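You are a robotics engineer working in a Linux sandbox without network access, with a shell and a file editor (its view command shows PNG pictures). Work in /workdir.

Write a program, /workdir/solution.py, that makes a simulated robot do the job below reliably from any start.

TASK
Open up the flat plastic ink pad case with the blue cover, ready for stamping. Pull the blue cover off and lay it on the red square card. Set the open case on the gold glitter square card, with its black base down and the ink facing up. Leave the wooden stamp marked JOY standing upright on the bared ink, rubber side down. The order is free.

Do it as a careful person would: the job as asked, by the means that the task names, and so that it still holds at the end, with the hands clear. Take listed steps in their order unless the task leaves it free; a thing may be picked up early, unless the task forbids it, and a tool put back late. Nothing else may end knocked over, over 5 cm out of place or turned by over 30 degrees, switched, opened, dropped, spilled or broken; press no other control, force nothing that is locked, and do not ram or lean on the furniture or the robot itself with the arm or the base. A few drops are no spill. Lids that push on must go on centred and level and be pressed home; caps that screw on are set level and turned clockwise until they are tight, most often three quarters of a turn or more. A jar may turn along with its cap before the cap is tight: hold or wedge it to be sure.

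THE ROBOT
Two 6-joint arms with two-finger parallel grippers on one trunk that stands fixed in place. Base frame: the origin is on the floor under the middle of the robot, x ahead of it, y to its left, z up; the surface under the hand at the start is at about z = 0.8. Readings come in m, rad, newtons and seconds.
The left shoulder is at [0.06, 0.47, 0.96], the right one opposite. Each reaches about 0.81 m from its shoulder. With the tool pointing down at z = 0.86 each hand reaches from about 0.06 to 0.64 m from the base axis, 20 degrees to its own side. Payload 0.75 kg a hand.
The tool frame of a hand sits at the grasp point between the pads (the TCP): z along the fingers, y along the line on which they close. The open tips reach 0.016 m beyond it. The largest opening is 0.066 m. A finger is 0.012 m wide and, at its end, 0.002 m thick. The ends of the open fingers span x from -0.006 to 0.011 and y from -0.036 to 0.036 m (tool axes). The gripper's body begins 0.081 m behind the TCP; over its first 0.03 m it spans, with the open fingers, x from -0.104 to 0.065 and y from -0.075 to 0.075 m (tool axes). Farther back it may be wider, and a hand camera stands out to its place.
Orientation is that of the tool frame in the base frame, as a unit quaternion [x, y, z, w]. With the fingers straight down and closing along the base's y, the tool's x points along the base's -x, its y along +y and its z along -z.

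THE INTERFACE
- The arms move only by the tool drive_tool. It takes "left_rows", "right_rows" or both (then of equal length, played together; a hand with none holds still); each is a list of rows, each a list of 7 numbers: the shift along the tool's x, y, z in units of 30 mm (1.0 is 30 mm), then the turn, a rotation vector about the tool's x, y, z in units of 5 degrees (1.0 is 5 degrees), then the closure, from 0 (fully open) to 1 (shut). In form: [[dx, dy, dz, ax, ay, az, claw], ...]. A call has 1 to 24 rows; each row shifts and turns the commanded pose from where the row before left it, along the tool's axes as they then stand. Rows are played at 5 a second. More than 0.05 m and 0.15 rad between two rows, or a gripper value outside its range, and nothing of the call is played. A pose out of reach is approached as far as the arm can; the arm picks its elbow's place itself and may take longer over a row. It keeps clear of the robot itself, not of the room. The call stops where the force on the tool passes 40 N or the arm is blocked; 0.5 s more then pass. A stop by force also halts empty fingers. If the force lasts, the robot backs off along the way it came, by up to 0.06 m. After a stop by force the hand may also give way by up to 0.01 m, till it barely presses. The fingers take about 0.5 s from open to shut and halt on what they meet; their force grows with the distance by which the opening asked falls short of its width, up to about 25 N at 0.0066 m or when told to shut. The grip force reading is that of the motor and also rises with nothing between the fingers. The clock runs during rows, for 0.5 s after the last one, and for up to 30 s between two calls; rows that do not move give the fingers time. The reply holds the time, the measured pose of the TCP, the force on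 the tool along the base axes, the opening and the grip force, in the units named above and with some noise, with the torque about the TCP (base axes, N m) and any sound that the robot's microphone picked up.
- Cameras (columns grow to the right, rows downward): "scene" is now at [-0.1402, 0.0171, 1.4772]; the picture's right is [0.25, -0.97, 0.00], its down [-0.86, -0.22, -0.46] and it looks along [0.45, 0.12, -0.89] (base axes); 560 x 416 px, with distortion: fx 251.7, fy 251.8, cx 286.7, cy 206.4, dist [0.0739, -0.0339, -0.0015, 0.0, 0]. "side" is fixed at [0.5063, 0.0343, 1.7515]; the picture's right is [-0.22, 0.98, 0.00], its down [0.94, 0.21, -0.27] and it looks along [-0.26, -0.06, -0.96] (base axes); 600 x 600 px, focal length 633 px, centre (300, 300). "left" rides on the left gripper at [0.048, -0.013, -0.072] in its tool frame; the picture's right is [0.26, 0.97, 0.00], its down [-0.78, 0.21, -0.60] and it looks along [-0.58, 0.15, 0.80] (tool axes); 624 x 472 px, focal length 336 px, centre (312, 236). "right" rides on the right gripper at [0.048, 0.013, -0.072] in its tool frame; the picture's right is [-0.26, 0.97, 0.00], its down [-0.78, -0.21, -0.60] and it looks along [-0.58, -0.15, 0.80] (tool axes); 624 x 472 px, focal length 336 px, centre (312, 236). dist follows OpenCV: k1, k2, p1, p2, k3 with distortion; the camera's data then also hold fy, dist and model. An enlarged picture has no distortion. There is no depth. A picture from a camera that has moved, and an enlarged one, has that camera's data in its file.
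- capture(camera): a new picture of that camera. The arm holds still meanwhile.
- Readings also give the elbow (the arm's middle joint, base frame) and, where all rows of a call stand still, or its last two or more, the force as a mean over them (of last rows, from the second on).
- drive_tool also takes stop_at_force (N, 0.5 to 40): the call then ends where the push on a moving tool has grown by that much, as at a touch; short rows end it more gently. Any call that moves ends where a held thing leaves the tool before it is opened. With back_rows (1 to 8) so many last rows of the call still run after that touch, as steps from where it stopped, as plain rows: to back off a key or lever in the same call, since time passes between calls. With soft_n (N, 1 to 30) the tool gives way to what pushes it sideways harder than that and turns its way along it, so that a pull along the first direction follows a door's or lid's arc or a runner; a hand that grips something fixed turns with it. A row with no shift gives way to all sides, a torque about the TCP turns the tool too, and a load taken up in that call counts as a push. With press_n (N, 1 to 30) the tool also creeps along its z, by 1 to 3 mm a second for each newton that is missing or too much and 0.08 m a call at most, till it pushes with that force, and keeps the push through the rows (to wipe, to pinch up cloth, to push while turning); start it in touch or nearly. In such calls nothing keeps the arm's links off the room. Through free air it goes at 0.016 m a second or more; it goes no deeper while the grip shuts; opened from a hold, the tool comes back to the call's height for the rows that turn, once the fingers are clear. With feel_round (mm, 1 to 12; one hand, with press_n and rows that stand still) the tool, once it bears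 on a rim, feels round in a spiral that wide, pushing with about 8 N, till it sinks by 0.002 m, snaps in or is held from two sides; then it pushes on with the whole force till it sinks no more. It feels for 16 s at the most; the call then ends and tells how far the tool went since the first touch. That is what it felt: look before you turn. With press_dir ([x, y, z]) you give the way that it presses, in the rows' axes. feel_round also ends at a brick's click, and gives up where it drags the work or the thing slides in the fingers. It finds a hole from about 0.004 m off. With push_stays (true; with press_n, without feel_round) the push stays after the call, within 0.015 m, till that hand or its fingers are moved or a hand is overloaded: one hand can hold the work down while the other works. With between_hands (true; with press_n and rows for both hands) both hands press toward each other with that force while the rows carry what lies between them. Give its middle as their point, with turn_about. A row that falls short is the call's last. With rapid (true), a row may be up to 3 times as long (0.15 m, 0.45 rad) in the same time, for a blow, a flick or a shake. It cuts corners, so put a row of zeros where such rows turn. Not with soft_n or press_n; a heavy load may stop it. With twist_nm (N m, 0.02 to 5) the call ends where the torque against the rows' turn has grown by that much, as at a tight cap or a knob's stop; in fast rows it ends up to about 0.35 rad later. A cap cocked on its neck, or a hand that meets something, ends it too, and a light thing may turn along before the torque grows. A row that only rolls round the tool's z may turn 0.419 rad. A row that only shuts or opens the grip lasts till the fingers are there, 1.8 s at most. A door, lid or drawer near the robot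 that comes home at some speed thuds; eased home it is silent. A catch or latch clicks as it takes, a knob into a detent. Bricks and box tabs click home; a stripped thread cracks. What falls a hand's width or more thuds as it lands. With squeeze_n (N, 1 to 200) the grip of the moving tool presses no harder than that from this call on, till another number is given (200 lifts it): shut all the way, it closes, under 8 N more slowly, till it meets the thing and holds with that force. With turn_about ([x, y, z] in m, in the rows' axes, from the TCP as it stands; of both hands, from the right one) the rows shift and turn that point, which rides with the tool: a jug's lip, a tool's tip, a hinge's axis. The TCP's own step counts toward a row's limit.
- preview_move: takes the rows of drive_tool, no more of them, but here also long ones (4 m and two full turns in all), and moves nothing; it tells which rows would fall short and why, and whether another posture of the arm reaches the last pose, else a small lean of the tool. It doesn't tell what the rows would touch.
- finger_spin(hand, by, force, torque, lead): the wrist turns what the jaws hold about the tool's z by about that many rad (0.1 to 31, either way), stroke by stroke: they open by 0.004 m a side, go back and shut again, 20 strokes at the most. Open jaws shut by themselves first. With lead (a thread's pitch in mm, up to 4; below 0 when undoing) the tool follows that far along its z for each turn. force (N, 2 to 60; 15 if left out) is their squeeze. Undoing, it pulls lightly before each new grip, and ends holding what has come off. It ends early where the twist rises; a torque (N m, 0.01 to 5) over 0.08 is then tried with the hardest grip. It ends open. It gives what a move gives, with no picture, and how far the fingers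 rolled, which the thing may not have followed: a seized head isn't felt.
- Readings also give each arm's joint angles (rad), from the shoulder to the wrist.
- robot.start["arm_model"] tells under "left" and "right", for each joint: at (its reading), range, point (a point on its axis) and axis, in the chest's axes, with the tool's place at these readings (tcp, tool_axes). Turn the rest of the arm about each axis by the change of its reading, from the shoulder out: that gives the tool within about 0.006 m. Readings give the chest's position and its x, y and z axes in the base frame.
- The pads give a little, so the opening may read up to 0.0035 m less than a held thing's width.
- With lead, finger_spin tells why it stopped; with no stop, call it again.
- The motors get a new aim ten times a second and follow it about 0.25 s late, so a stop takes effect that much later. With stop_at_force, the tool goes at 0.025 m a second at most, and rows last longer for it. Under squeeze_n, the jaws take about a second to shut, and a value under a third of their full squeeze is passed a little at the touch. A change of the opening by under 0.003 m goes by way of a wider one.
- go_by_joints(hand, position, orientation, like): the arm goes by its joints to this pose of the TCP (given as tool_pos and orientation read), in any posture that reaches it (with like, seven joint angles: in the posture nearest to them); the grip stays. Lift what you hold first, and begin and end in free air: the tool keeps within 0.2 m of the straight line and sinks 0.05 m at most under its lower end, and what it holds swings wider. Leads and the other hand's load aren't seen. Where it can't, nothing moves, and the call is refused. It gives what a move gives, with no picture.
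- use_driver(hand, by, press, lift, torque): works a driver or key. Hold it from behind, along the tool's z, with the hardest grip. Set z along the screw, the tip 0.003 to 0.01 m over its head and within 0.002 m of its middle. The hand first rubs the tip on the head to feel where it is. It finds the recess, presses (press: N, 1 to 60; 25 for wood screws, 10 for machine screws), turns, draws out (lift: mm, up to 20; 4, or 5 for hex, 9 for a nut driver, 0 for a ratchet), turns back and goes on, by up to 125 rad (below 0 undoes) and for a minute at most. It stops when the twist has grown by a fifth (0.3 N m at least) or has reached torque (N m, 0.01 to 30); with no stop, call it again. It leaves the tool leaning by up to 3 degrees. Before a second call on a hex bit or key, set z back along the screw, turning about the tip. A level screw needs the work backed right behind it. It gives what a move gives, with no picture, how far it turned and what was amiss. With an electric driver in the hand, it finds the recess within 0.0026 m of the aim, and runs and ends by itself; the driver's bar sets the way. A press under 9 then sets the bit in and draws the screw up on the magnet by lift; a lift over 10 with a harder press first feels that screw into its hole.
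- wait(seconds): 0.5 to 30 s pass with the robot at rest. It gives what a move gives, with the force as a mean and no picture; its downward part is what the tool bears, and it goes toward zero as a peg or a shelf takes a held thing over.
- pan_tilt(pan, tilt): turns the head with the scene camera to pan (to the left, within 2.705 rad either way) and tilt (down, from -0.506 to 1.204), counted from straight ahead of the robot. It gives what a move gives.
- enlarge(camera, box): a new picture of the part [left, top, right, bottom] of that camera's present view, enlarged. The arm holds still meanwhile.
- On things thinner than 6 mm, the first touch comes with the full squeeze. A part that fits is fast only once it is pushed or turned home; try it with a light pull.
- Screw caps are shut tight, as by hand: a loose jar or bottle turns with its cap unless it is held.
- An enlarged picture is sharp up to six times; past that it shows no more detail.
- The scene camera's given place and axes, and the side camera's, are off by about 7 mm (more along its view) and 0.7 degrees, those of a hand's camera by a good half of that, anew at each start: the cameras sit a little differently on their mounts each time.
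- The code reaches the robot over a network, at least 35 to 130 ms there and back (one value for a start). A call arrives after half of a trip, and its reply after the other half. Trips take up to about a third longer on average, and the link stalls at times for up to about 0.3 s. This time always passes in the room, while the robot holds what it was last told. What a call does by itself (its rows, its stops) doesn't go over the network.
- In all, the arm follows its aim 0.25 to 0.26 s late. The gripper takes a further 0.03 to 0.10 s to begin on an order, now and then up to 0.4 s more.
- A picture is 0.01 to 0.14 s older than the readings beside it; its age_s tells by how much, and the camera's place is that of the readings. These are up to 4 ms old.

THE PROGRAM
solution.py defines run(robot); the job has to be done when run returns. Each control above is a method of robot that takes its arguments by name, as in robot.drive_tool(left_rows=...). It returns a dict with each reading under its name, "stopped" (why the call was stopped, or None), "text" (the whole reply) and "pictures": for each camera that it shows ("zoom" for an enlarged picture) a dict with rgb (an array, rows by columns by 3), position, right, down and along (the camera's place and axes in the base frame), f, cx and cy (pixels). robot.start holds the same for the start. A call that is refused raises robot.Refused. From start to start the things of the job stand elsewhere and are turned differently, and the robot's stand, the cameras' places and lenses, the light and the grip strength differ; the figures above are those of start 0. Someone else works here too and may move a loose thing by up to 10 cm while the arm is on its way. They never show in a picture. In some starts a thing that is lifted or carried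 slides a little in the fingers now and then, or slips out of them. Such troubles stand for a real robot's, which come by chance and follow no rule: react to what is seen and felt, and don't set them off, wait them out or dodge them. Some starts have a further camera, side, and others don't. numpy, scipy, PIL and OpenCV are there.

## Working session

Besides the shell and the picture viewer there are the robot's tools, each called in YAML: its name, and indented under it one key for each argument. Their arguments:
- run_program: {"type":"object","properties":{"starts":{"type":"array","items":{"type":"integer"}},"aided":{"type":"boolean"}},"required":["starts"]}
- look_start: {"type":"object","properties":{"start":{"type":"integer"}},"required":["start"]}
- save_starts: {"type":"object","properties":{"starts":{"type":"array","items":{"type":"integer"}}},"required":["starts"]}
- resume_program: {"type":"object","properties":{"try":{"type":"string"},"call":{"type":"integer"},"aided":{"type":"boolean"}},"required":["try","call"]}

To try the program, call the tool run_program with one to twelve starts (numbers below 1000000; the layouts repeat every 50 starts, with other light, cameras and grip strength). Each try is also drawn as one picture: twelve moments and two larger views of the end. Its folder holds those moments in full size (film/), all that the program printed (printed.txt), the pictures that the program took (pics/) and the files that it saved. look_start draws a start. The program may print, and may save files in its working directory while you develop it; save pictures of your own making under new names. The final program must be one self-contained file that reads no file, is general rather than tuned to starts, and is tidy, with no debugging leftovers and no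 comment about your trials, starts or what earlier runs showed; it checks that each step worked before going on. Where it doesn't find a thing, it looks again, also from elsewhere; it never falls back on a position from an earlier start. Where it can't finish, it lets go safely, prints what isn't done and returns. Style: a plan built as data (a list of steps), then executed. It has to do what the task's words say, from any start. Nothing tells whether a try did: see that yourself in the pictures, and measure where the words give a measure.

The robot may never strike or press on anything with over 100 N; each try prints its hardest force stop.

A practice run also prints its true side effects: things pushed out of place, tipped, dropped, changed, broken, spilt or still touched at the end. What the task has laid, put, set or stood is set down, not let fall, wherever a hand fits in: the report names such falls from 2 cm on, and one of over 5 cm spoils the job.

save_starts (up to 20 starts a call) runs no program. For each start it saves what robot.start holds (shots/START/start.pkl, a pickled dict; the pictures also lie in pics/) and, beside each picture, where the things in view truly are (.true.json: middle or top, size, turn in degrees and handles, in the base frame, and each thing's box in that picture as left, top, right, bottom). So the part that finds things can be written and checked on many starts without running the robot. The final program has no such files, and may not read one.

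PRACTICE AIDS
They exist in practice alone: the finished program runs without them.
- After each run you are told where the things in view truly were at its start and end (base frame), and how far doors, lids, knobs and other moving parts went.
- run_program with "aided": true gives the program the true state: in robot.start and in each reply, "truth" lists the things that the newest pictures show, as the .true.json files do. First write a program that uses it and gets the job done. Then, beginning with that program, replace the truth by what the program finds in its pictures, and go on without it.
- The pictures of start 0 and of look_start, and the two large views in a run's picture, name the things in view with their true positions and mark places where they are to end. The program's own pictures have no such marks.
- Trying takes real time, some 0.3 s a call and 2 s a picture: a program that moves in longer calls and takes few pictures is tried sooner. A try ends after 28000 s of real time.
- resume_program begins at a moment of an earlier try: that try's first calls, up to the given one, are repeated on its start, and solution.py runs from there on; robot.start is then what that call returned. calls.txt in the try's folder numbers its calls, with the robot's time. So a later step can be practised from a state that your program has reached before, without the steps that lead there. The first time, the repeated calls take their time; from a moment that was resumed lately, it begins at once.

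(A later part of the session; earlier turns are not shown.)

```bash
cd /workdir; cat solution.py | sed -n 1,420p
```

```text
"""Open the ink pad: cover onto the red card, open case onto the gold card, JOY stamp onto the ink.

The cover is a friction fit, so one hand holds the case down while the other pulls the cover off.
The head camera tells roughly where things are. Each hand then measures them with its own camera,
against its own fingertips, because the arms' readings are some millimetres and degrees off.
Lengths are in metres and angles in radians, in the base frame.
"""
from contextlib import suppress
from dataclasses import dataclass, replace
from itertools import product
from typing import Callable

import cv2
import numpy as np
from scipy.ndimage import map_coordinates
from scipy.spatial.transform import Rotation

TABLE = 0.8
UP = np.array([0.0, 0.0, 1.0])
DEG = np.pi / 180
MM = 0.001


@dataclass(frozen=True)
class Thing:
    """A loose thing. Its mark is the coloured part or the label by which the cameras know it."""
    name: str
    look: str             # "cover", "ink", "red", "gold", "label", "foam" or "rubber"
    size: tuple           # length, width, height
    mark: tuple           # a slab: length, width, lower and upper height, corner radius
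    foot: tuple = None    # a dark slab under the mark, if that has the sharper outline

    @property
    def symmetry(self):
        """The least turn after which it has the same outline."""
        return np.pi / 2 if self.size[0] == self.size[1] else np.pi


CASE = Thing("closed case", "cover", (0.075, 0.052, 0.018), (0.075, 0.052, 0.007, 0.018, 0.003))
COVER = Thing("blue cover", "cover", (0.075, 0.052, 0.011), (0.075, 0.052, 0.0, 0.011, 0.003))
PAD = Thing("open case", "ink", (0.075, 0.052, 0.0135), (0.066, 0.043, 0.009, 0.0135, 0.002),
            foot=(0.075, 0.052, 0.0, 0.007, 0.002))
STAMP = Thing("JOY stamp", "label", (0.050, 0.030, 0.026), (0.0455, 0.0256, 0.026, 0.026, 0.0018))
RED = Thing("red card", "red", (0.08, 0.08, 0.0), (0.08, 0.08, 0.0, 0.0, 0.0))
GOLD = Thing("gold card", "gold", (0.08, 0.08, 0.0), (0.08, 0.08, 0.0, 0.0, 0.0))

# The stamp once it has fallen over. A quarter roll towards x brings it nearer to standing.
ON_SIDE = Thing("stamp on its side", "foam", (0.026, 0.050, 0.030), (0.006, 0.051, 0.029, 0.029, 0.0))
ON_BACK = Thing("stamp on its back", "rubber", (0.030, 0.050, 0.026), (0.0265, 0.0465, 0.0255, 0.0255, 0.0))
STAMPS = (STAMP, ON_SIDE, ON_BACK)


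class Trouble(Exception):
    """A step did not go as it should."""


class NotSeen(Trouble):
    """A hand's camera does not show a thing."""


class OutOfReach(Trouble):
    """No single hand can both take a thing and set it down where it belongs."""


# ---------------------------------------------------------------- geometry

def rotation(vector):
    return Rotation.from_rotvec(vector).as_matrix()


def rotation_vector(matrix):
    return Rotation.from_matrix(matrix).as_rotvec()


def squared(axes):
    """The rotation whose columns are nearest to these three axes."""
    return Rotation.from_matrix(np.transpose(axes)).as_matrix()


def about_up(angle):
    return rotation(UP * angle)


def wrap(angle, period=2 * np.pi):
    return (angle + period / 2) % period - period / 2


@dataclass(frozen=True)
class Pose:
    """A place and axes. Things have theirs in the middle of their underside, x along their length."""
    p: np.ndarray
    R: np.ndarray

    def __matmul__(self, other):
        return Pose(self.p + self.R @ other.p, self.R @ other.R)

    def inverse(self):
        return Pose(-self.R.T @ self.p, self.R.T)

    def carry(self, points):
        return self.p + points @ self.R.T

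    def shifted(self, by):
        return Pose(self.p + by, self.R)

    def turned(self, angle):
        return Pose(self.p, self.R @ about_up(angle))

    @property
    def yaw(self):
        return np.arctan2(self.R[1, 0], self.R[0, 0])


def level(xy, yaw, z=TABLE):
    return Pose(np.array([xy[0], xy[1], z]), about_up(yaw))


def ahead(pose, distance):
    return pose.shifted(pose.R[:, 0] * distance)


def at_height(pose, z):
    return level(pose.p, pose.yaw, z)


def apart(a, b):
    return np.linalg.norm(a.p[:2] - b.p[:2])


# ---------------------------------------------------------------- vision

# Strokes of the stamp's label in mm from its middle, and their width.
LETTERS = [[(-6.3, 6.6), (-6.3, -4.6), (-7.3, -6.2), (-9.6, -6.2), (-10.6, -4.6), (-10.6, -1.5)],
           [(-2.1, -4.8), (-2.1, 4.8), (-1, 6.3), (1.2, 6.3), (2.3, 4.8), (2.3, -4.8), (1.2, -6.3),
            (-1, -6.3), (-2.1, -4.8)],
           [(6.1, 6.5), (8.3, -0.3), (8.3, -6.5)], [(10.3, 6.5), (8.3, -0.3)]]
LETTER_WIDTH, BORDER_WIDTH = 2.8, 0.8

# Outline of the fingers in the left hand's camera: four corners each, in tool axes, with y counted
# from the jaw's face. The right hand's camera is its mirror image.
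FINGERS = np.array([[[14.5, -16.5, -16.6], [8.8, 0.5, 16.9], [-1.2, 0.8, 15.8], [-15.3, -3.1, -20.1]],
                    [[14.6, 15.8, -15.1], [8.6, 0.4, 16.4], [-1.8, 0.5, 16.5], [-16.1, 4.7, -20.8]]]) * MM


@dataclass(frozen=True)
class View:
    """A picture without distortion and the pose of its camera (axes: right, down, along)."""
    rgb: np.ndarray
    camera: Pose
    f: float
    centre: np.ndarray

    @staticmethod
    def of(picture):
        camera = Pose(np.array(picture["position"]), squared([picture[axis] for axis in ("right", "down", "along")]))
        return View(np.asarray(picture["rgb"], np.float32), camera, picture["f"],
                    np.array([picture["cx"], picture["cy"]]) - 0.5)

    def pixels(self, points):
        ray = (points - self.camera.p) @ self.camera.R
        return self.centre + self.f * ray[..., :2] / np.maximum(ray[..., 2:], 1e-3)

    def from_above(self, middle, half, z, step):
        """The plane at height z as a map (rows along y, columns along x), where it is seen, its grid."""
        xs, ys = (m + np.arange(-h, h, step) for m, h in zip(middle, half))
        grid = np.dstack(np.meshgrid(xs, ys) + (np.full((len(ys), len(xs)), z),))
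        uv = self.pixels(grid).astype(np.float32)
        shrink = self.f * step / abs(self.camera.p[2] - z)
        rgb = blur(self.rgb, 0.4 * shrink) if shrink > 1.5 else self.rgb
        seen = ((uv > 0) & (uv < np.array(rgb.shape[1::-1]) - 1)).all(axis=2)
        return cv2.remap(rgb, uv, None, cv2.INTER_LINEAR, borderMode=cv2.BORDER_REPLICATE), seen, grid

    def without(self, thing, pose):
        """The view with a thing blacked out, so that it counts as hiding what is behind it."""
        length, width, height = np.add(thing.size, 0.002)
        corners = np.array(list(product((-length / 2, length / 2), (-width / 2, width / 2), (0, height))))
        outline = cv2.convexHull(np.int32(self.pixels(pose.carry(corners)).round()))
        return replace(self, rgb=cv2.fillConvexPoly(self.rgb.copy(), outline, (0, 0, 0)))


def blur(image, sigma):
    return cv2.GaussianBlur(image, (0, 0), sigma)


def disc(size):
    return cv2.getStructuringElement(cv2.MORPH_ELLIPSE, (size, size))


def reshaped(mask, operation, size):
    return cv2.morphologyEx(np.uint8(mask), operation, disc(size)) > 0


def pinkness(r, g, b):
    """High on the stamp's rubber, and alike on its wood and the table."""
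    return (r - 2 * g + b) / (r + 2 * g + b + 40)


def evidence(rgb, seen, look):
    """For a map in 1 mm steps: 1 where a look shows, -1 where it doesn't, 0 where it may be hidden."""
    r, g, b = np.moveaxis(blur(rgb, 0.8), 2, 0)
    grey = rgb.mean(axis=2)
    wood = seen & (r > 1.15 * b) & (grey > 45)
    if wood.sum() < 100:
        return np.zeros(seen.shape, np.float32)
    blue = reshaped((b - r > 0.22 * (b + r + 20)) & (b - g > 0.1 * (b + g + 20)), cv2.MORPH_CLOSE, 13)
    hidden = blue | (grey < 0.42 * np.median(grey[wood]))
    pink = pinkness(r, g, b) - np.median(pinkness(r, g, b)[wood])
    if look == "red":
        shows = r - g > 0.3 * (r + g + 20)
    elif look == "rubber":
        shows = pink > 0.08
    elif look == "foam":
        stripe = cv2.morphologyEx((b - r) / (b + r + 20), cv2.MORPH_TOPHAT, disc(9)) > 0.05
        shows = reshaped(stripe & reshaped(pink > 0.02, cv2.MORPH_DILATE, 7) & ~hidden, cv2.MORPH_DILATE, 5)
    elif look == "gold":
        yellow = blur((g - b) / (g + b + 20), 1.2)
        sparkle = np.abs(blur(grey, 0.6) - blur(grey, 2.0)) / (blur(grey, 2.0) + 10)
        sparkle = cv2.medianBlur(np.uint8(np.minimum(blur(sparkle, 1.0) * 1000, 255)), 7) / 1000
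        shows = (yellow - np.median(yellow[wood]) + 3 * sparkle > 0.2) & (sparkle > 0.012) & (yellow > 0.1)
        shows &= r - g < 0.3 * (r + g + 20)
        glare = reshaped(g > min(225, 1.5 * np.median(g[wood])), cv2.MORPH_CLOSE, 9)
        hidden = reshaped((hidden | glare) & ~shows, cv2.MORPH_DILATE, 5)
        shows = reshaped(shows | hidden | ~seen, cv2.MORPH_ERODE, 5) & ~hidden
    else:
        count, patches = cv2.connectedComponents(np.uint8(blue & seen))
        strokes = reshaped(blue, cv2.MORPH_ERODE, 5) & (cv2.morphologyEx(r, cv2.MORPH_TOPHAT, disc(9)) > 0.3 * b)
        lettered = (np.bincount(patches[strokes], minlength=count) > 80)[patches]
        # Cover and ink are the same blue, and one patch where the cover has fallen onto the case.
        shows = blue & (lettered & reshaped(strokes, cv2.MORPH_DILATE, 33) if look == "cover" else ~lettered)
        hidden |= reshaped(blue, cv2.MORPH_CLOSE, 35)
    return np.float32(np.where(shows, 1, np.where(hidden, 0, -1)) * seen)


def rectangle_kernels(length, width, yaw, step):
    """Weights of a turned rectangle and of a band around it."""
    reach = int((np.hypot(length, width) / 2 + 0.012) / step)
    x, y = np.meshgrid(*[np.arange(-reach, reach + 1) * step] * 2)
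    out = np.maximum(np.abs(x * np.cos(yaw) + y * np.sin(yaw)) - length / 2,
                     np.abs(y * np.cos(yaw) - x * np.sin(yaw)) - width / 2)
    inside = np.clip(0.5 - out / step, 0, 1)
    band = np.clip(0.5 - (out - 0.008) / step, 0, 1) - inside
    return np.float32(inside / inside.sum()), np.float32(band / band.sum())


def match_colour(view, thing, middle, half, floor, expected):
    """The place of a coloured mark that most of the picture speaks for and little against, with a score.

    A mark that is partly hidden fits in several ways: of these, the one nearest the expected pose wins.
    """
    length, width, low, high, _ = thing.mark
    rgb, seen, grid = view.from_above(middle, np.add(half, 0.06), floor + (low + high) / 2, MM)
    votes = evidence(rgb, seen, thing.look)
    allowed = (np.abs(grid[..., :2] - middle) <= half).all(axis=2)
    nearness = np.exp(-np.square((grid - expected.p)[..., :2] / 0.025).sum(axis=2)) if expected else 0 * votes
    best = (0.0, None)
    for step, yaws in ((2, np.arange(0, thing.symmetry, 4 * DEG)), (1, np.arange(-3, 4) * DEG)):
        pro, contra = (blur(np.maximum(sign * votes, 0), 0.4 * step)[::step, ::step] for sign in (1, -1))
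        best, yaws = (0.0, None), yaws + (best[1].yaw if best[1] else 0)
        for yaw in yaws:
            inside, band = rectangle_kernels(length, width, yaw, step * MM)
            shown, missing, framed, spilt = (cv2.filter2D(image, -1, kernel, borderType=cv2.BORDER_CONSTANT)
                                             for kernel in (inside, band) for image in
                                             ((pro, contra) if kernel is inside else (contra, pro)))
            score = (shown + framed / 2 - missing - spilt / 2) / 1.5
            score *= allowed[::step, ::step] & (shown > 0.12) & (missing < 0.25 * shown + 0.04) & (spilt < 0.45)
            if expected:
                alignment = np.exp(-(wrap(yaw - expected.yaw, thing.symmetry) / 0.3) ** 2)
                score *= 1 + 0.3 * alignment * nearness[::step, ::step]
            at = np.unravel_index(score.argmax(), score.shape)
            if score[at] > best[0]:
                best = (score[at], level(grid[::step, ::step][at], yaw, floor))
        if best[1] is None:
            break
    return best


def match_foam(view, thing, middle, half, floor, expected):
    """A stamp on its side, by the grey stripe of foam between its wood and its rubber."""
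    def rubber_ahead(pose):
        line = np.linspace((0.0028, -0.02, thing.mark[3]), (0.0028, 0.02, thing.mark[3]), 40)
        column, row = view.pixels(pose.carry(line)).T
        return pinkness(*(map_coordinates(view.rgb[..., c], [row, column], order=1) for c in range(3))).mean()

    score, stripe = match_colour(view, thing, middle, half, floor, expected)
    return score, stripe and ahead(max(stripe, stripe.turned(np.pi), key=rubber_ahead), -0.009)


def detail(image):
    """An image without its broad shading and glare."""
    return image - blur(image, 4)


def label_template():
    """The stamp's top in 1 mm steps: light wood, dark letters and border."""
    image = np.full((290, 490), 255, np.uint8)
    length, width = STAMP.mark[0] / MM / 2, STAMP.mark[1] / MM / 2
    border = [(-length, -width), (length, -width), (length, width), (-length, width), (-length, -width)]
    for line, thickness in [(stroke, LETTER_WIDTH) for stroke in LETTERS] + [(border, BORDER_WIDTH)]:
        cv2.polylines(image, [np.int32(np.array(line) * 10 + (245, 145))], False, 0, int(thickness * 10))
    return detail(blur(np.float32(cv2.resize(image, (49, 29), interpolation=cv2.INTER_AREA)), 0.9))


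def match_label(view, thing, middle, half, floor, expected):
    """The place where the label fits best, among dark spots on wood and where it is expected, with a score."""
    rgb, seen, grid = view.from_above(middle, np.add(half, 0.03), floor + thing.mark[3], MM)
    grey = blur(rgb.mean(axis=2), 0.7)
    smooth = blur(rgb, 8)
    wooden = (smooth[..., 0] > 1.15 * smooth[..., 2]) | (smooth[..., 0] > np.maximum(smooth[..., 2], 180))
    likely = seen & wooden & (np.abs(grid[..., :2] - middle) <= half).all(axis=2)
    letters = (blur(grey, 14) - blur(grey, 5)) / (blur(grey, 14) + 10) * likely
    peaks = np.argwhere((letters == cv2.dilate(letters, np.ones((15, 15)))) & (letters > 0.03))
    image, template, best = detail(grey), label_template(), (0.0, None)
    spots = sorted(peaks, key=lambda at: -letters[tuple(at)])[:25]
    if expected:
        spots += list(np.argwhere(np.abs(grid - expected.p)[..., :2].max(axis=2) < 0.6 * MM)[:1])
    for row, column in spots:
        for yaw in np.arange(0, 360, 4) * DEG:
            axes = about_up(yaw)[:2, :2]
            onto_map = np.c_[axes, np.array([column, row]) - axes @ (33, 23)]
            patch = cv2.warpAffine(image, onto_map, (67, 47), flags=cv2.INTER_LINEAR | cv2.WARP_INVERSE_MAP)
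            _, score, _, corner = cv2.minMaxLoc(cv2.matchTemplate(patch, template, cv2.TM_CCOEFF_NORMED))
            if score > best[0]:
                best = (score, level(grid[row, column, :2] + axes @ np.subtract(corner, 9) * MM, yaw, floor))
    return best


def slab_points(length, width, low, high, radius):
    """Points on a rounded slab whose hull is its outline from any side."""
    bevel = min(0.0015, (high - low) / 4)
    rings = [(low, 0.0), (high - bevel, 0.0), (high - 0.3 * bevel, 0.3 * bevel), (high, bevel)]
    return np.array([[sx * (length / 2 - radius + (radius - inset) * np.cos(angle)),
                      sy * (width / 2 - radius + (radius - inset) * np.sin(angle)), z]
                     for sx in (-1, 1) for sy in (-1, 1) for z, inset in rings
                     for angle in np.linspace(0, np.pi / 2, 4)])


def sample_outline(corners, pixels):
    """Points along a chain of corners, some four pixels apart, and their normals in the picture."""
    points, normals = [], []
    for a, b, way in zip(corners, corners[1:], np.diff(pixels, axis=0)):
        count = int(np.linalg.norm(way) / 4)
        if count >= 4:
            points.append(a + np.outer((np.arange(1, count - 1) + 0.5) / count, b - a))
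            normals.append(np.tile([way[1], -way[0]] / np.linalg.norm(way), (count - 2, 1)))
    if not points:
        return np.zeros((0, 3)), np.zeros((0, 2))
    return np.vstack(points), np.vstack(normals)


def find_edges(image, pixels, normals, reach, line):
    """Along each normal: how far off the strongest fall (or dark line) lies, and how strong it is."""
    offsets = np.arange(-reach - 3, reach + 3.01, 0.5)
    at = pixels[:, None] + offsets[:, None] * normals[:, None]
    profile = map_coordinates(image, [at[..., 1], at[..., 0]], order=1, cval=np.nan)
    if line:
        response = np.minimum(profile[:, :-8], profile[:, 8:]) - profile[:, 4:-4]
    else:
        response = profile[:, 2:-6] - profile[:, 6:-2]
    response, offsets = np.nan_to_num(response), offsets[4:-4]
    strength = response.max(axis=1)
    close = np.abs(offsets - offsets[response.argmax(axis=1), None]) <= 2
    weight = np.maximum(response - 0.5 * strength[:, None], 0) * close + 1e-9
    return (weight * offsets).sum(axis=1) / weight.sum(axis=1), strength


def fit_outline(view, image, outline, pose, slack, reaches, line=False):
    """Shift and turn a pose till its outline lies on the image's edges; slack bounds the six changes.

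    outline(pose) gives points in the pose's axes and their normals. Returns the pose and the share
    of the outline that the picture confirms.
    """
    def moved(change):
        return Pose(pose.p + change[:3], rotation(change[3:]) @ pose.R)

    change, share = np.zeros(6), 0.0
    for reach in reaches:
        points, normals = outline(moved(change))
        if len(points) < 12:
            return pose, 0.0
        pixels = view.pixels(moved(change).carry(points))
        offset, strength = find_edges(image, pixels, normals, reach, line)
        clear = strength > max(5.0, 0.15 * np.percentile(strength, 80))
        slopes = np.array([((view.pixels(moved(change + nudge).carry(points)) - pixels) * normals).sum(axis=1)
                           for nudge in np.eye(6) * 1e-5]).T / 1e-5
        step, prior = np.zeros(6), 1 / np.square(slack)
        for scale in np.geomspace(reach, max(0.5, reach / 6), 6):
            weight = clear / (1 + ((offset - slopes @ step) / scale) ** 2) ** 2 / (2 + reach) * 2
            step = np.linalg.solve(slopes.T @ (slopes * weight[:, None]) + np.diag(prior),
                                   slopes.T @ (weight * offset) - prior * change)
        change = change + step
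        share = np.mean(clear & (np.abs(offset - slopes @ step) < 1.0))
    return moved(change), share


def refine(view, thing, pose, slack):
    """The exact pose of a thing, from the outline of its mark, and the share of it that was seen."""
    r, g, b = np.moveaxis(blur(view.rgb, 0.7), 2, 0)
    image = {"cover": b - r, "ink": np.minimum(b - r, 0), "red": r - g, "label": (r + g) / 2}.get(thing.look)
    if image is None:
        return pose, 0.0
    image[reshaped(~view.rgb.any(axis=2), cv2.MORPH_DILATE, 5)] = np.nan
    model = np.vstack([slab_points(*slab) for slab in (thing.mark, thing.foot) if slab])

    def outline(guess):
        pixels = view.pixels(guess.carry(model))
        hull = cv2.convexHull(np.float32(pixels), returnPoints=False)[:, 0]
        hull = np.append(hull, hull[0])
        return sample_outline(model[hull], pixels[hull])

    scale = view.f * MM / np.linalg.norm(view.camera.p - pose.p)
    wide = max(4.0, scale * (3 if thing.look == "label" else 7))
    return fit_outline(view, image, outline, pose, np.array(slack), (wide, wide, wide / 2, 3, 2, 2),
                       line=thing.look == "label")


def locate_fingers(view, tool, opening, mirrored):
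    """Where the tool is as its camera sees it, given where it is read, and the share of outline seen."""
    fingers = FINGERS + np.array([[[0, -0.5, 0]], [[0, 0.5, 0]]]) * opening
    fingers = [fingers[0, ::-1], fingers[1]]
    if mirrored:
```

```bash
cd /workdir; cat solution.py | sed -n 420,790p
```

```text
    if mirrored:
        fingers = [finger[::-1] * (1, -1, 1) for finger in fingers]

    def outline(guess):
        parts = [sample_outline(finger[::-1], view.pixels(guess.carry(finger[::-1]))) for finger in fingers]
        return tuple(np.vstack(part) for part in zip(*parts))

    image = -blur(np.minimum(view.rgb.mean(axis=2), 130), 0.7)
    return fit_outline(view, image, outline, tool, np.array([0.005] * 3 + [0.004] * 3), (30, 24, 12, 6, 3, 2))


# How far a fit may shift (x, y, z) and turn (about x, y, z) from where it begins.
ANYHOW = (0.02, 0.02, 0.02, 0.1, 0.1, 0.2)
LEVEL = (0.005, 0.005, 0.004, 0.002, 0.002, 0.05)
ON_THE_TABLE = (0.005, 0.005, 0.0001, 0.001, 0.001, 0.05)


def locate(view, thing, middle, half, floor, expected, slack):
    """A score and the pose (or None) of a thing that rests at height floor within half of middle.

    Its outline makes the pose exact, and backs a weak match that lies where the thing is expected.
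    """
    match, least = {"label": (match_label, 0.64), "foam": (match_foam, 0.6),
                    "rubber": (match_colour, 0.76)}.get(thing.look, (match_colour, 0.2))
    score, pose = match(view, thing, np.asarray(middle[:2]), np.broadcast_to(half, 2), floor, expected)
    if score < 0.65 * least:
        return 0.0, None
    exact, share = refine(view, thing, pose, slack)
    if share < 0.7 and expected and apart(pose, expected) < 0.04:
        second, its_share = refine(view, thing, at_height(expected, floor), slack)
        if its_share > share + 0.15:
            exact, share = second, its_share
    if score > least or share > 0.7 and expected and apart(exact, expected) < 0.06:
        return score, exact if share > 0.35 else pose
    return 0.0, None


def overview(views, last):
    """Where the things are in these (view, middle, half), given where they were last."""
    def find(thing, among):
        fits = [(*locate(view, thing, middle, half, TABLE, last.get(thing), ON_THE_TABLE), view.camera.p)
                for view, middle, half in among]
        return max(fits, key=lambda fit: fit[0], default=(0.0, None, None))[1:]

    seen, eyes, rest = {}, {}, views
    for thing in (STAMP, *((COVER, PAD) if PAD in last else (PAD, COVER)), RED, GOLD):
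        seen[thing], eyes[thing] = find(thing, rest)
        if seen[thing] and thing in (STAMP, COVER):
            rest = [(view.without(thing, seen[thing]), middle, half) for view, middle, half in rest]
    if not seen[STAMP]:
        near = [(view, middle, half) for view, middle, half in views
                if STAMP not in last or apart(level(middle, 0), last[STAMP]) < 0.35]
        for thing in (ON_SIDE, ON_BACK):
            seen[thing], eyes[thing] = find(thing, near)
        # Seen aslant the two look alike, but on its back the foam lies nearer than the rubber.
        if seen[ON_SIDE] and seen[ON_BACK]:
            rubber_first = seen[ON_SIDE].R[:, 0] @ (eyes[ON_SIDE] - seen[ON_SIDE].p) > 0
            seen[ON_BACK if rubber_first else ON_SIDE] = None
    for stamp in STAMPS:
        if seen.get(stamp) and seen[PAD]:
            ray = eyes[stamp] - seen[stamp].p - UP * stamp.size[2]
            on_ink = seen[stamp].shifted(ray / ray[2] * PAD.size[2])
            if apart(on_ink, seen[PAD]) < 0.035:
                seen[stamp] = on_ink
    if seen[COVER] and not seen[PAD] and (PAD not in last or apart(seen[COVER], last[PAD]) < 0.04):
        seen[CASE], seen[COVER] = find(CASE, views)[0], None
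    return {thing: pose for thing, pose in seen.items() if pose}


# ---------------------------------------------------------------- arms

JOINTS = [0, 1, 3, 4, 5, 6]                   # which of the seven readings are joints
MOST_ROWS = 24
FULL_OPENING = 0.066
TIP = np.array([-1.5, 0.0, 16.2]) * MM        # the lowest corner of a leaning finger, in tool axes

# A joint only follows once its command leads it by this much (falling, rising): friction and sag.
LEAD = np.array([[-3, -27, -7, -3, -4, -3], [3, 11, 8, 3, 4, 3]]) * 0.001


def hand_axes(heading, lean):
    """Fingers down, the camera's side towards heading, the wrist leaning back from there."""
    return about_up(heading) @ np.diag([1.0, -1.0, -1.0]) @ rotation([0, lean, 0])


class Arm:
    """An arm's kinematics, its last readings and its last command."""

    def __init__(self, start, side):
        model = start["arm_model"][side]
        chest = Pose(np.array(start["chest position"]), squared(start["chest axes"]))
        axes = np.array(model["axis"])[JOINTS] @ chest.R.T
        self.side = side
        self.axes = axes / np.linalg.norm(axes, axis=1, keepdims=True)
        self.points = chest.carry(np.array(model["point"])[JOINTS])
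        self.limits = np.array(model["range"])[JOINTS].T
        self.model_q = np.array(model["at"])[JOINTS]
        self.model_tool = chest @ Pose(np.array(model["tcp"]), squared(model["tool_axes"]))
        self.claw = 0.0
        self.lead = LEAD.copy()
        self.skew = np.eye(3)             # turns the tool's axes as they are read into the true ones
        self.fingers = np.zeros(3)        # how far off its reading the hand's camera sees the tool
        self.floor = TABLE                # the height at which this arm last met the table
        self.load = self.held = None      # the thing between the fingers, and its pose in tool axes
        self.origin = None                # where the load can be put back
        self.read(start)
        self.assume_command(0.0)

    def read(self, reply):
        self.reading = Pose(np.array(reply[self.side + "_tool_pos"]),
                            Rotation.from_quat(reply[self.side + "_orientation"]).as_matrix())
        self.opening = reply[self.side + "_opening"]
        q = np.array(reply[self.side + "_joint angles"])[JOINTS]
        exact = self.solve(self.reading, q)
        self.q = q if exact is None else exact

    def assume_command(self, lead):
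        """The robot has set the command itself: take it to lead the joints by this much."""
        self.aim_q = self.q + lead
        self.aim = self.reading @ self.forward(self.q)[0].inverse() @ self.forward(self.aim_q)[0]

    @property
    def tool(self):
        return Pose(self.reading.p, self.skew @ self.reading.R)

    def corrected(self, view):
        """A view of this hand's camera, placed so that it sees the fingers just where the tool is."""
        mount = (self.reading.inverse() @ view.camera).shifted(-self.fingers)
        return replace(view, camera=self.tool @ mount)

    def straighten(self, seen, axes):
        """Correct the tool's axes, given the true axes of a thing that it has seen; returns its pose then."""
        in_tool = self.tool.inverse() @ seen
        skew = axes @ seen.R.T @ self.skew
        if skew[2, 2] > np.cos(7 * DEG) and np.linalg.norm(rotation_vector(skew)) < 11 * DEG:
            self.skew = skew
        return self.tool @ in_tool

    def forward(self, q):
        """The tool's pose at these joint angles, and its Jacobian."""
        link, axes, points = Pose(np.zeros(3), np.eye(3)), [], []
        for axis, point, turn in zip(self.axes, self.points, rotation(self.axes * (q - self.model_q)[:, None])):
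            axes.append(link.R @ axis)
            points.append(link.carry(point))
            link = link @ Pose(point - turn @ point, turn)
        tool = link @ self.model_tool
        return tool, np.vstack([np.cross(axes, tool.p - points).T, np.transpose(axes)])

    def solve(self, goal, q):
        """Joint angles near q that put the tool at goal, or None."""
        for _ in range(12):
            tool, jacobian = self.forward(q)
            error = np.r_[goal.p - tool.p, rotation_vector(goal.R @ tool.R.T)]
            if np.abs(error).max() < 1e-5:
                return q
            step = np.linalg.solve(jacobian.T @ jacobian + 1e-6 * np.eye(6), jacobian.T @ error)
            q = np.clip(q + step / max(1.0, np.abs(step).max() / 0.3), *self.limits)
        return None

    def route(self, goal, q, stride=0.025):
        """Joint angles along a straight way from q to goal, turning whichever way the wrist can; or None."""
        start, goal = self.forward(q)[0], Pose(goal.p, self.skew.T @ goal.R)
        shorter = wrap(2 * np.arctan2(*Rotation.from_matrix(goal.R @ start.R.T).as_quat()[2:]))
        for turn in (shorter, shorter - np.copysign(2 * np.pi, shorter)):
            bend = rotation_vector(start.R.T @ about_up(-turn) @ goal.R)
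            length = max(np.linalg.norm(goal.p - start.p), (abs(turn) + np.linalg.norm(bend)) / 4)
            way = [q]
            for part in np.linspace(0, 1, int(length / stride) + 2)[1:]:
                axes = about_up(turn * part) @ start.R @ rotation(bend * part)
                way.append(self.solve(Pose(start.p + part * (goal.p - start.p), axes), way[-1]))
                if way[-1] is None:
                    break
            else:
                return np.array(way)
        return None

    def strain(self, goals):
        """How near the joints come to their limits at a series of goals: about 1 at ease, inf out of reach."""
        q, worst = self.q, 0.0
        for goal in goals:
            way = self.route(goal, q, stride=0.08)
            if way is None:
                return np.inf
            q = way[-1]
            spare = min((q - self.limits[0]).min(), (self.limits[1] - q).min(), q[2] - 22 * DEG)
            worst = max(worst, 1 + (15 * DEG / spare) ** 2 if spare > 8 * DEG else np.inf)
        return worst

    def commands_along(self, way):
        """Commands that make the joints follow a way: each one leads its joint in the way it goes."""
        commands, last, lead = [], way[0], np.clip(self.aim_q - self.q, *self.lead)
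        for q in way[1:]:
            moving = np.abs(q - last) > 0.001
            lead = np.where(moving, np.where(q > last, self.lead[1], self.lead[0]), lead)
            last = np.where(moving, q, last)
            commands.append(q + lead)
        return commands

    def learn_lead(self, way):
        """After a way through free air, each joint that was still moving lags by the lead that it needs."""
        going = way[-1] - way[-2]
        shown = np.array([going < -0.003, going > 0.003])
        self.lead += 0.5 * shown * (np.clip(self.aim_q - self.q, LEAD - 0.02, LEAD + 0.02) - self.lead)

    def rows_for(self, commands):
        """Rows for drive_tool that go through these commands, each with the command it leads to."""
        aim, aim_q, rows = self.aim, self.aim_q, []
        for q in commands:
            step = aim.inverse() @ self.forward(q)[0]
            count = int(max(np.linalg.norm(step.p) / 0.045, np.linalg.norm(rotation_vector(step.R)) / 0.13)) + 1
            for aim_q in np.linspace(aim_q, q, count + 1)[1:]:
                before, aim = aim, self.forward(aim_q)[0]
                step = before.inverse() @ aim
                rows.append((np.r_[step.p / 0.03, rotation_vector(step.R) / (5 * DEG), self.claw].tolist(), aim, aim_q))
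        return rows


# ---------------------------------------------------------------- handling

@dataclass(frozen=True)
class Grip:
    """A hold across a thing's width, with the camera's side of the hand towards the thing's x."""
    back: float           # how far the fingertips stand back from the thing's middle
    height: float         # of the fingertips above the thing's underside
    play: float           # by how much that height may be missed
    lean: float
    squeeze: float        # newtons

    @property
    def pose(self):
        axes = hand_axes(0.0, self.lean)
        return Pose(np.array([-self.back, 0.0, self.height]) - axes @ TIP, axes)


BY_TOUCH = -0.004         # a height that the fingertips never get to: they stop on the table

# The holding fingers can't help pinching the cover too, so they squeeze lightly.
HOLD_BASE = Grip(0.009, BY_TOUCH, 0.011, 33 * DEG, 6.5)
PULL_COVER = Grip(0.017, 0.0105, 0.002, 35 * DEG, 25.0)
BEFORE_ROLL = Grip(0.003, 0.013, 0.006, 35 * DEG, 14.0)
AFTER_ROLL = replace(BEFORE_ROLL, height=0.034, lean=-39 * DEG)
CARRY_GRIPS = {thing: [Grip(0.002, height, play, lean * DEG, 18.0) for lean in (20, 32)]
               for things, height, play in (((CASE, COVER), 0.004, 0.003), ((PAD,), BY_TOUCH, 0.011),
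                                            (STAMPS, 0.007, 0.006)) for thing in things}
CARRY_HEIGHT = 0.036      # just enough for a load to clear the case even if it slides down in the fingers
LOOK_HEIGHT = 0.07        # of the fingertips at a first look
OVERSHOOT = 0.065         # a load this far past its target lets the hand's camera see most of the target
PARKS = {"left": Pose(np.array([0.39, 0.33, 1.03]), hand_axes(-90 * DEG, 30 * DEG)),
         "right": Pose(np.array([0.39, -0.33, 1.03]), hand_axes(90 * DEG, 30 * DEG))}
TILES = [(0.39, y) for y in (-0.27, 0.03, 0.33)]
LEFT_TILES = list(product((0.28, 0.55), (0.14, 0.44)))
RIGHT_TILES = [(x, -y) for x, y in LEFT_TILES]
SPARE_SPOTS = [level(xy, 90 * DEG) for xy in product(np.arange(0.30, 0.41, 0.02), np.arange(-0.08, 0.13, 0.02))]


class Bench:
    """The robot at its table, and where its head camera last saw the things."""

    def __init__(self, robot):
        self.robot = robot
        self.left, self.right = self.arms = [Arm(robot.start, side) for side in ("left", "right")]
        self.seen = {}
        self.last = {}                    # where each thing was last seen or put
        self.bias = np.zeros(3)           # from the head camera's places to the hands'

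    # ------------------------------------------------------------ moving

    def drive(self, arm, commands, **options):
        """Take an arm through these commanded joint angles, and notice a stop or a lost load."""
        plan, cut_short = arm.rows_for(commands), False
        for first in range(0, len(plan), MOST_ROWS):
            rows, aims, aim_qs = zip(*plan[first:first + MOST_ROWS])
            try:
                reply = self.robot.drive_tool(**{arm.side + "_rows": list(rows)}, **options)
            except self.robot.Refused as refusal:
                raise Trouble(str(refusal)) from refusal
            arm.aim, arm.aim_q = aims[-1], aim_qs[-1]
            troubles = [reply["stopped"]] if reply["stopped"] else []
            for each in self.arms:
                each.read(reply)
                if reply["stopped"]:
                    each.assume_command(0.0)
                if each.load and each.opening < each.load.size[1] - 0.008:
                    troubles.append(f"the {each.load.name} has left the {each.side} hand")
                    each.load = None
            if troubles:
                raise Trouble("; ".join(troubles))
            cut_short |= "out of reach" in reply["text"]
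        if cut_short:
            arm.assume_command(np.clip(arm.aim_q - arm.q, *arm.lead))

    def move(self, arm, goal, stride=0.025):
        way = arm.route(goal, arm.q, stride)
        if way is None:
            raise Trouble(f"the {arm.side} hand can't get to {np.round(goal.p, 2)}")
        long = np.linalg.norm(goal.p - arm.tool.p) > 0.018
        self.drive(arm, arm.commands_along(way))
        if long:
            arm.learn_lead(way)

    def nudge(self, arm, shift):
        jacobian = arm.forward(arm.aim_q)[1]
        self.drive(arm, [arm.aim_q + np.linalg.solve(jacobian, np.r_[shift, 0, 0, 0])])

    def relax(self, arm):
        """Stop pressing: command the joints to stay just where they are."""
        self.drive(arm, [arm.q + arm.lead.mean(axis=0)])

    def creep(self, arm, place, within):
        """Nudge the hand down to a place; True if it stops following first (friction swamps the forces)."""
        lost = 0.0
        for _ in range(24):
            miss, height = place - arm.tool.p, arm.tool.p[2]
            if miss[2] > -within:
                break
            step = np.clip(miss * (0.5 * (lost < MM), 0.5 * (lost < MM), 1), -0.0025, 0.0025)
            if arm.aim.p[2] > height - 0.003:         # the joints' slack is yet to be taken up
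                self.move(arm, arm.tool.shifted(step))
            else:
                self.nudge(arm, step)
            missed = arm.tool.p[2] - height - step[2]
            lost = lost + missed if missed > -0.4 * step[2] else 0.0
            if lost > 0.0045:
                return True
        return False

    def settle(self, arm, goal, within):
        """Come onto a pose from above, so that friction acts the same way throughout; True at a touch."""
        for _ in range(3):
            miss = goal.p - arm.tool.p
            twist = np.linalg.norm(rotation_vector(goal.R.T @ arm.tool.R))
            if miss[2] > within:
                self.move(arm, goal.shifted(UP * 0.009), 0.012)
            elif miss[2] < -0.009 or np.linalg.norm(miss[:2]) > 0.004 or twist > 2 * DEG:
                self.move(arm, goal.shifted(UP * 0.004), 0.012)
        return self.creep(arm, goal.p, within)

    def set_fingers(self, arm, opening, **options):
        arm.claw = 1 - min(opening / FULL_OPENING, 1)
        self.drive(arm, [arm.aim_q] * 3, **options)

    def release(self, arm):
        width, arm.load = arm.load.size[1] if arm.load else FULL_OPENING, None
        self.relax(arm)
        self.set_fingers(arm, width + 0.018)

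    def withdraw(self, arm):
        """Take the empty hand up and back from where it worked, and park it."""
        if arm.claw == 1:
            self.release(arm)
        if arm.tool.p[2] < TABLE + 0.1:
            self.move(arm, arm.tool.shifted(UP * 0.035 - arm.tool.R[:, 2] * 0.04), 0.015)
        arm.claw = 0.0
        if np.linalg.norm(arm.tool.p - PARKS[arm.side].p) > 0.03:
            self.move(arm, PARKS[arm.side], 0.03)

    def let_go(self):
        """Set down whatever is held, best where it came from, and park both hands."""
        for arm in sorted(self.arms, key=lambda arm: (arm.load is not None, arm is self.right)):
            with suppress(Trouble):
                if arm.load and arm.origin:
                    self.put(arm, arm.origin)
            with suppress(Trouble):
                if arm.load:
                    self.creep(arm, arm.tool.p - UP * 0.06, MM)
            for _ in range(2):
                with suppress(Trouble):
                    self.withdraw(arm)

    # ------------------------------------------------------------ looking
```

```bash
cd /workdir; cat solution.py | sed -n 790,1120p
```

```text
    def picture(self, camera):
        return View.of(self.robot.capture(camera=camera)["pictures"][camera])

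    def calibrate(self, arm):
        """Park a hand, and find its fingers in its own camera, which sits a little askew on its mount."""
        looks = [(self.picture(arm.side), arm.tool)]
        with suppress(Trouble):
            self.withdraw(arm)
        looks.append((self.picture(arm.side), arm.tool))
        fits = [(tool, *locate_fingers(view, tool, arm.opening, arm is self.right)) for view, tool in looks]
        offsets = [(tool.inverse() @ fit).p for tool, fit, share in fits if share > 0.7]
        if offsets:
            arm.fingers = np.mean(offsets, axis=0)

    def head_views(self, tiles, pan, tilt):
        self.robot.pan_tilt(pan=pan, tilt=tilt)
        whole, views = self.picture("scene"), []
        for x, y in tiles:
            corners = whole.pixels(np.array(list(product((x - 0.2, x + 0.2), (y - 0.2, y + 0.2), [TABLE]))))
            corners = np.clip(corners, 0, whole.rgb.shape[1::-1]).astype(int)
            box = np.r_[corners.min(axis=0), corners.max(axis=0)].tolist()
            views.append((View.of(self.robot.enlarge(camera="scene", box=box)["pictures"]["zoom"]), (x, y), 0.18))
        return views

    def hand_views(self):
        """The table from above, by each empty hand in turn, in the head camera's terms."""
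        views = []
        for arm, (x, y) in product(self.arms, TILES):
            if not any(each.load for each in self.arms) and y * PARKS[arm.side].p[1] > -0.02:
                with suppress(Trouble):
                    self.move(arm, replace(PARKS[arm.side], p=np.array([x, 0.8 * y, 1.03])))
                    view = arm.corrected(self.picture(arm.side))
                    views.append((replace(view, camera=view.camera.shifted(-self.bias)), (x, y), 0.24))
                self.let_go()
        return views

    def survey(self):
        """Find all things; while one is missing, look farther round and then from the hands."""
        views = []
        for look in (lambda: self.head_views(TILES, 0.0, 0.9),
                     lambda: self.head_views(LEFT_TILES, 0.4, 1.0) + self.head_views(RIGHT_TILES, -0.4, 1.0),
                     self.hand_views):
            views += look()
            self.seen = overview(views, self.last)
            found = self.seen.keys()
            if found >= {RED, GOLD} and found & set(STAMPS) and (CASE in found or found >= {PAD, COVER}):
                break
        self.last |= self.seen

    def where(self, thing):
        if thing not in self.seen:
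            raise Trouble(f"the {thing.name} is not in sight")
        return self.seen[thing].shifted(self.bias)

    def sight(self, arm, thing, guess, slack=ANYHOW, near=False):
        """A thing's pose as this hand's camera sees it, facing the same way as the guess."""
        view = arm.corrected(self.picture(arm.side))
        if arm.load not in (None, thing):
            view = view.without(arm.load, arm.tool @ arm.held)
        pose, share = refine(view, thing, guess, slack) if near else (None, 0.0)
        if share < 0.7:
            pose = locate(view, thing, guess.p, 0.12, guess.p[2], guess, slack)[1] or (pose if share > 0.5 else None)
        if pose is None or pose.p[2] < TABLE - 0.022:
            raise NotSeen(f"the {arm.side} hand does not see the {thing.name}")
        return pose.turned(round((guess.yaw - pose.yaw) / thing.symmetry) * thing.symmetry)

    def take_bearings(self, arm, thing, pose, turn=0.0):
        """Learn from a thing at rest how the arm's readings are off; returns the thing's pose then."""
        pose = arm.straighten(pose, about_up(pose.yaw + turn))
        lowest = pose.p[2] - np.abs(pose.R[2, :2]) @ thing.size[:2] / 2       # it may lean on something
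        arm.floor = lowest - (self.seen[thing].p[2] - TABLE)
        return pose

    # ------------------------------------------------------------ gripping and placing

    def look_down(self, arm, thing, guess, grip):
        """Sight a thing from above its grip or, as glare or a finger may hide it there, from nearby."""
        for forward, higher in ((0.0, 0.0), (-0.04, 0.04), (0.04, 0.04)):
            with suppress(NotSeen):
                self.move(arm, (ahead(guess, forward) @ grip.pose).shifted(UP * (LOOK_HEIGHT + higher - grip.height)))
                return self.sight(arm, thing, guess)
        raise NotSeen(f"the {arm.side} hand does not find the {thing.name}")

    def hover(self, arm, thing, pose, grip):
        """Take a first look at a thing from above its grip, and follow it if it has been moved."""
        noted = self.seen[thing]
        for _ in range(3):
            guess, pose = pose, self.look_down(arm, thing, pose, grip)
            if apart(pose, guess) < 0.03:
                break
            pose = at_height(pose, guess.p[2])
        if apart(pose, noted) > 0.045:
            return self.take_bearings(arm, thing, pose)
        pose = self.take_bearings(arm, thing, pose, wrap(noted.yaw - pose.yaw, thing.symmetry))
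        self.bias = (pose.p - noted.p) * (1, 1, 0)
        return pose

    def take(self, arm, thing, pose, grip):
        """Steer the fingers round a thing by the hand's camera and shut them; returns the thing's pose."""
        arm.claw = 1 - min((thing.size[1] + 0.018) / FULL_OPENING, 1)
        clear = height = thing.size[2] - grip.height + 0.008
        for _ in range(6):
            if self.settle(arm, pose @ grip.pose.shifted(UP * height), 0.002 if height else MM):
                self.relax(arm)
            guess, pose = pose, self.sight(arm, thing, pose, near=True)
            if apart(pose, guess) > 0.02:
                raise Trouble(f"the {thing.name} has been moved")
            pose = self.take_bearings(arm, thing, pose)
            hand = pose.inverse() @ arm.tool
            along, across, above = np.abs(hand.p - grip.pose.p - UP * height)
            if along > 0.007 or across > 0.005 or np.linalg.norm(rotation_vector(grip.pose.R.T @ hand.R)) > 5 * DEG:
                self.move(arm, arm.tool.shifted(pose.R[:, 2] * (clear - height + 0.003)))
                height = clear
            elif height:
                height = 0.0
            elif above < grip.play:
                break
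        else:
            raise Trouble(f"the {arm.side} hand does not come to rest at the {thing.name}")
        self.set_fingers(arm, 0.0, squeeze_n=grip.squeeze)
        if arm.opening > thing.size[1] + 0.002:       # the fingertips may be dragging on the table
            self.move(arm, arm.tool.shifted(UP * MM))
            self.set_fingers(arm, 0.0)
        if abs(arm.opening - thing.size[1]) > 0.005:
            raise Trouble(f"the {arm.side} hand has not got the {thing.name}")
        arm.load, arm.held, arm.origin = thing, arm.tool.inverse() @ pose, None
        return pose

    def check_load(self, arm):
        """See how the load lies in the fingers: it may have slid."""
        expected = arm.tool @ arm.held
        for slide in (0.0, 0.009, 0.018):
            with suppress(NotSeen):
                pose = self.sight(arm, arm.load, expected.shifted(-UP * slide), near=True)
                if apart(pose, expected) < 0.025 and abs(wrap(pose.yaw - expected.yaw)) < 35 * DEG:
                    arm.held = arm.tool.inverse() @ pose
                    return
        raise Trouble(f"the {arm.load.name} is slipping from the {arm.side} hand")

    def lift(self, arm):
        rise = arm.floor + CARRY_HEIGHT + 0.002 - (arm.tool @ arm.held).p[2]
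        self.move(arm, arm.tool.shifted(UP * rise), 0.012)
        self.check_load(arm)

    def carry(self, arm, pose):
        self.move(arm, at_height(pose, arm.floor + CARRY_HEIGHT) @ arm.held.inverse(), 0.018)

    def aim_at(self, arm, target, pose):
        """Carry the load just past its target, which it would else hide, and measure the target there."""
        for _ in range(4):
            self.carry(arm, ahead(pose, OVERSHOOT))
            self.check_load(arm)
            guess, pose = pose, self.sight(arm, target, at_height(pose, arm.floor), LEVEL)
            if apart(pose, guess) < 0.008:
                return at_height(pose, arm.floor + target.size[2])
        raise Trouble(f"the {target.name} can't be made out behind the {arm.load.name}")

    def put(self, arm, pose):
        """Carry the load to a pose, lower it till it rests and let it go."""
        self.carry(arm, pose)
        self.check_load(arm)
        goal = pose @ arm.held.inverse()
        if not self.settle(arm, goal.shifted(UP * 0.004), 0.002):
            self.creep(arm, goal.p - UP * 0.02, MM)
        self.last[arm.load] = pose.shifted(-self.bias)
        self.release(arm)

    def fetch(self, thing, ends, overshoot):
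        """Have a thing in the hand that best brings it to one of these ends; returns that arm and end."""
        def cost(arm, start, hold, end, first):
            stations = first + [ahead(end, overshoot), end]
            return arm.strain([station @ hold for station in stations]) + 0.2 * abs(wrap(end.yaw - start.yaw))

        options = [(cost(arm, arm.tool @ arm.held, arm.held.inverse(), end, []), arm, None, None, end)
                   for arm in self.arms if arm.load is thing for end in ends]
        if not options:
            starts = [self.where(thing).turned(turn) for turn in (0, np.pi)]
            options = [(cost(arm, start, grip.pose, end, [start]), arm, start, grip, end)
                       for arm, start, grip, end in product(self.arms, starts, CARRY_GRIPS[thing], ends)]
        strain, arm, start, grip, end = min(options, key=lambda option: option[0])
        if strain == np.inf:
            raise OutOfReach(f"no hand gets the {thing.name} to its place")
        if grip:
            self.let_go()
            arm.origin = self.take(arm, thing, self.hover(arm, thing, start, grip), grip)
            self.lift(arm)
        return arm, end

    def bring_to_middle(self, thing):
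        """Set a thing down on a free spot that both hands reach."""
        def drawback(spot):
            crowding = sum(max(0.0, 0.11 - apart(spot, self.where(other))) for other in self.seen if other is not thing)
            return 10 * crowding + apart(spot, level((0.36, 0.03), 0))

        for spot in sorted(SPARE_SPOTS, key=drawback):
            with suppress(OutOfReach):
                if self.strain_of_opening(spot) < 1.4:
                    arm, end = self.fetch(thing, [spot, spot.turned(np.pi)], 0.0)
                    self.put(arm, at_height(end, arm.floor))
                    return self.withdraw(arm)
        raise Trouble(f"no hand gets the {thing.name} to a spot that both hands reach")

    def stack(self, thing, target):
        """Set a thing on the middle of another, edges in line."""
        ends = [self.where(target).turned(turn) for turn in np.arange(0, 6, target.symmetry)]
        for other in (*STAMPS, PAD, COVER):
            covers = self.rests_on(other, target, 0.06) or other in STAMPS and self.rests_on(other, thing, 0.035)
            if covers and other not in (thing, target):
                return self.bring_to_middle(other)
        try:
            arm, end = self.fetch(thing, ends, OVERSHOOT)
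        except OutOfReach:
            return self.bring_to_middle(thing)
        self.put(arm, self.aim_at(arm, target, end))
        self.withdraw(arm)

    def stand_up(self):
        """Grip a fallen stamp by its ends and give it a quarter roll."""
        thing = ON_SIDE if ON_SIDE in self.seen else ON_BACK
        start = self.where(thing)
        options = [(arm.strain([start @ BEFORE_ROLL.pose, start.turned(turn) @ AFTER_ROLL.pose]) + 0.2 * abs(turn),
                    arm, turn) for arm, turn in product(self.arms, np.arange(-180, 180, 30) * DEG)]
        strain, arm, turn = min(options, key=lambda option: option[0])
        if strain == np.inf:
            return self.bring_to_middle(thing)
        pose = self.take(arm, thing, self.hover(arm, thing, start, BEFORE_ROLL), BEFORE_ROLL)
        self.move(arm, arm.tool.shifted(UP * 0.023), 0.012)
        self.move(arm, pose.turned(turn) @ AFTER_ROLL.pose, 0.015)
        self.creep(arm, arm.tool.p - UP * 0.045, MM)
        self.withdraw(arm)

    def rests_on(self, thing, target, within):
        return thing in self.seen and target in self.seen and apart(self.seen[thing], self.seen[target]) < within

    # ------------------------------------------------------------ opening the case

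    def strain_of_opening(self, case):
        case = facing_left(case)
        return max(self.right.strain([case @ HOLD_BASE.pose]),
                   self.left.strain([case.turned(np.pi) @ PULL_COVER.pose]))

    def is_open(self):
        return CASE not in self.seen and PAD in self.last

    def case_in_reach(self):
        return self.is_open() or CASE in self.seen and self.strain_of_opening(self.where(CASE)) < 1.6

    def uncover(self):
        """The right hand holds the case down while the left one pulls the cover up."""
        left, right = self.arms
        case = self.hover(left, CASE, facing_left(self.where(CASE)).turned(np.pi), PULL_COVER)
        self.move(left, ahead(case, -0.16).shifted(UP * 0.09) @ PULL_COVER.pose)
        base = self.hover(right, CASE, facing_left(self.where(CASE)), HOLD_BASE)
        if apart(base, case) > 0.04:
            raise Trouble("the closed case has been moved")
        self.take(right, CASE, base, HOLD_BASE)
        self.move(right, right.tool.shifted(UP * -0.005))
        self.move(left, ahead(case, -0.03).shifted(UP * 0.02) @ PULL_COVER.pose)
        case = self.take(left, CASE, case, PULL_COVER)
        gap = left.tool.p[2] - right.tool.p[2]
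        self.move(left, left.tool.shifted(UP * 0.004))
        for _ in range(12):
            if left.tool.p[2] - right.tool.p[2] > gap + 0.014:
                break
            self.nudge(left, UP * 0.004)
        else:
            raise Trouble("the cover does not come off")
        self.last[PAD] = self.seen[PAD] = self.seen.pop(CASE)
        left.load, left.held = COVER, left.held @ Pose(UP * CASE.mark[2], np.eye(3))
        self.carry(left, ahead(case, -0.015))
        left.origin = ahead(case, -0.09)
        self.carry(left, left.origin)
        self.withdraw(right)
        self.check_load(left)


def facing_left(pose):
    return pose if np.sin(pose.yaw) > 0 else pose.turned(np.pi)


# ---------------------------------------------------------------- the plan

@dataclass(frozen=True)
class Step:
    name: str
    do: Callable
    done: Callable


def stacking(name, thing, target, within):
    return Step(name, lambda bench: bench.stack(thing, target), lambda bench: bench.rests_on(thing, target, within))


PLAN = [
    Step("bring the closed case within reach of both hands",
         lambda bench: bench.bring_to_middle(CASE), Bench.case_in_reach),
    Step("pull the blue cover off", Bench.uncover, Bench.is_open),
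    stacking("lay the cover on the red card", COVER, RED, within=0.012),
    stacking("set the open case on the gold card", PAD, GOLD, within=0.012),
    Step("stand the stamp up if it has fallen over",
         Bench.stand_up, lambda bench: not bench.seen.keys() & {ON_SIDE, ON_BACK}),
    stacking("stand the JOY stamp on the ink", STAMP, PAD, within=0.008),
]
TRIES = 10


def run(robot):
    bench = Bench(robot)
    for arm in bench.arms:
        bench.calibrate(arm)
    bench.survey()
    tries = dict.fromkeys(PLAN, 0)
    while step := next((step for step in PLAN if tries[step] < TRIES and not step.done(bench)), None):
        tries[step] += 1
        print(f"Step: {step.name}")
        try:
            step.do(bench)
        except Trouble as trouble:
            print(f"Trouble: {trouble}")
            bench.let_go()
        if not any(arm.load for arm in bench.arms):
            bench.survey()
    bench.let_go()
    missing = [step.name for step in PLAN if not step.done(bench)]
    print("Not done: " + "; ".join(missing) if missing else "All done.")
```

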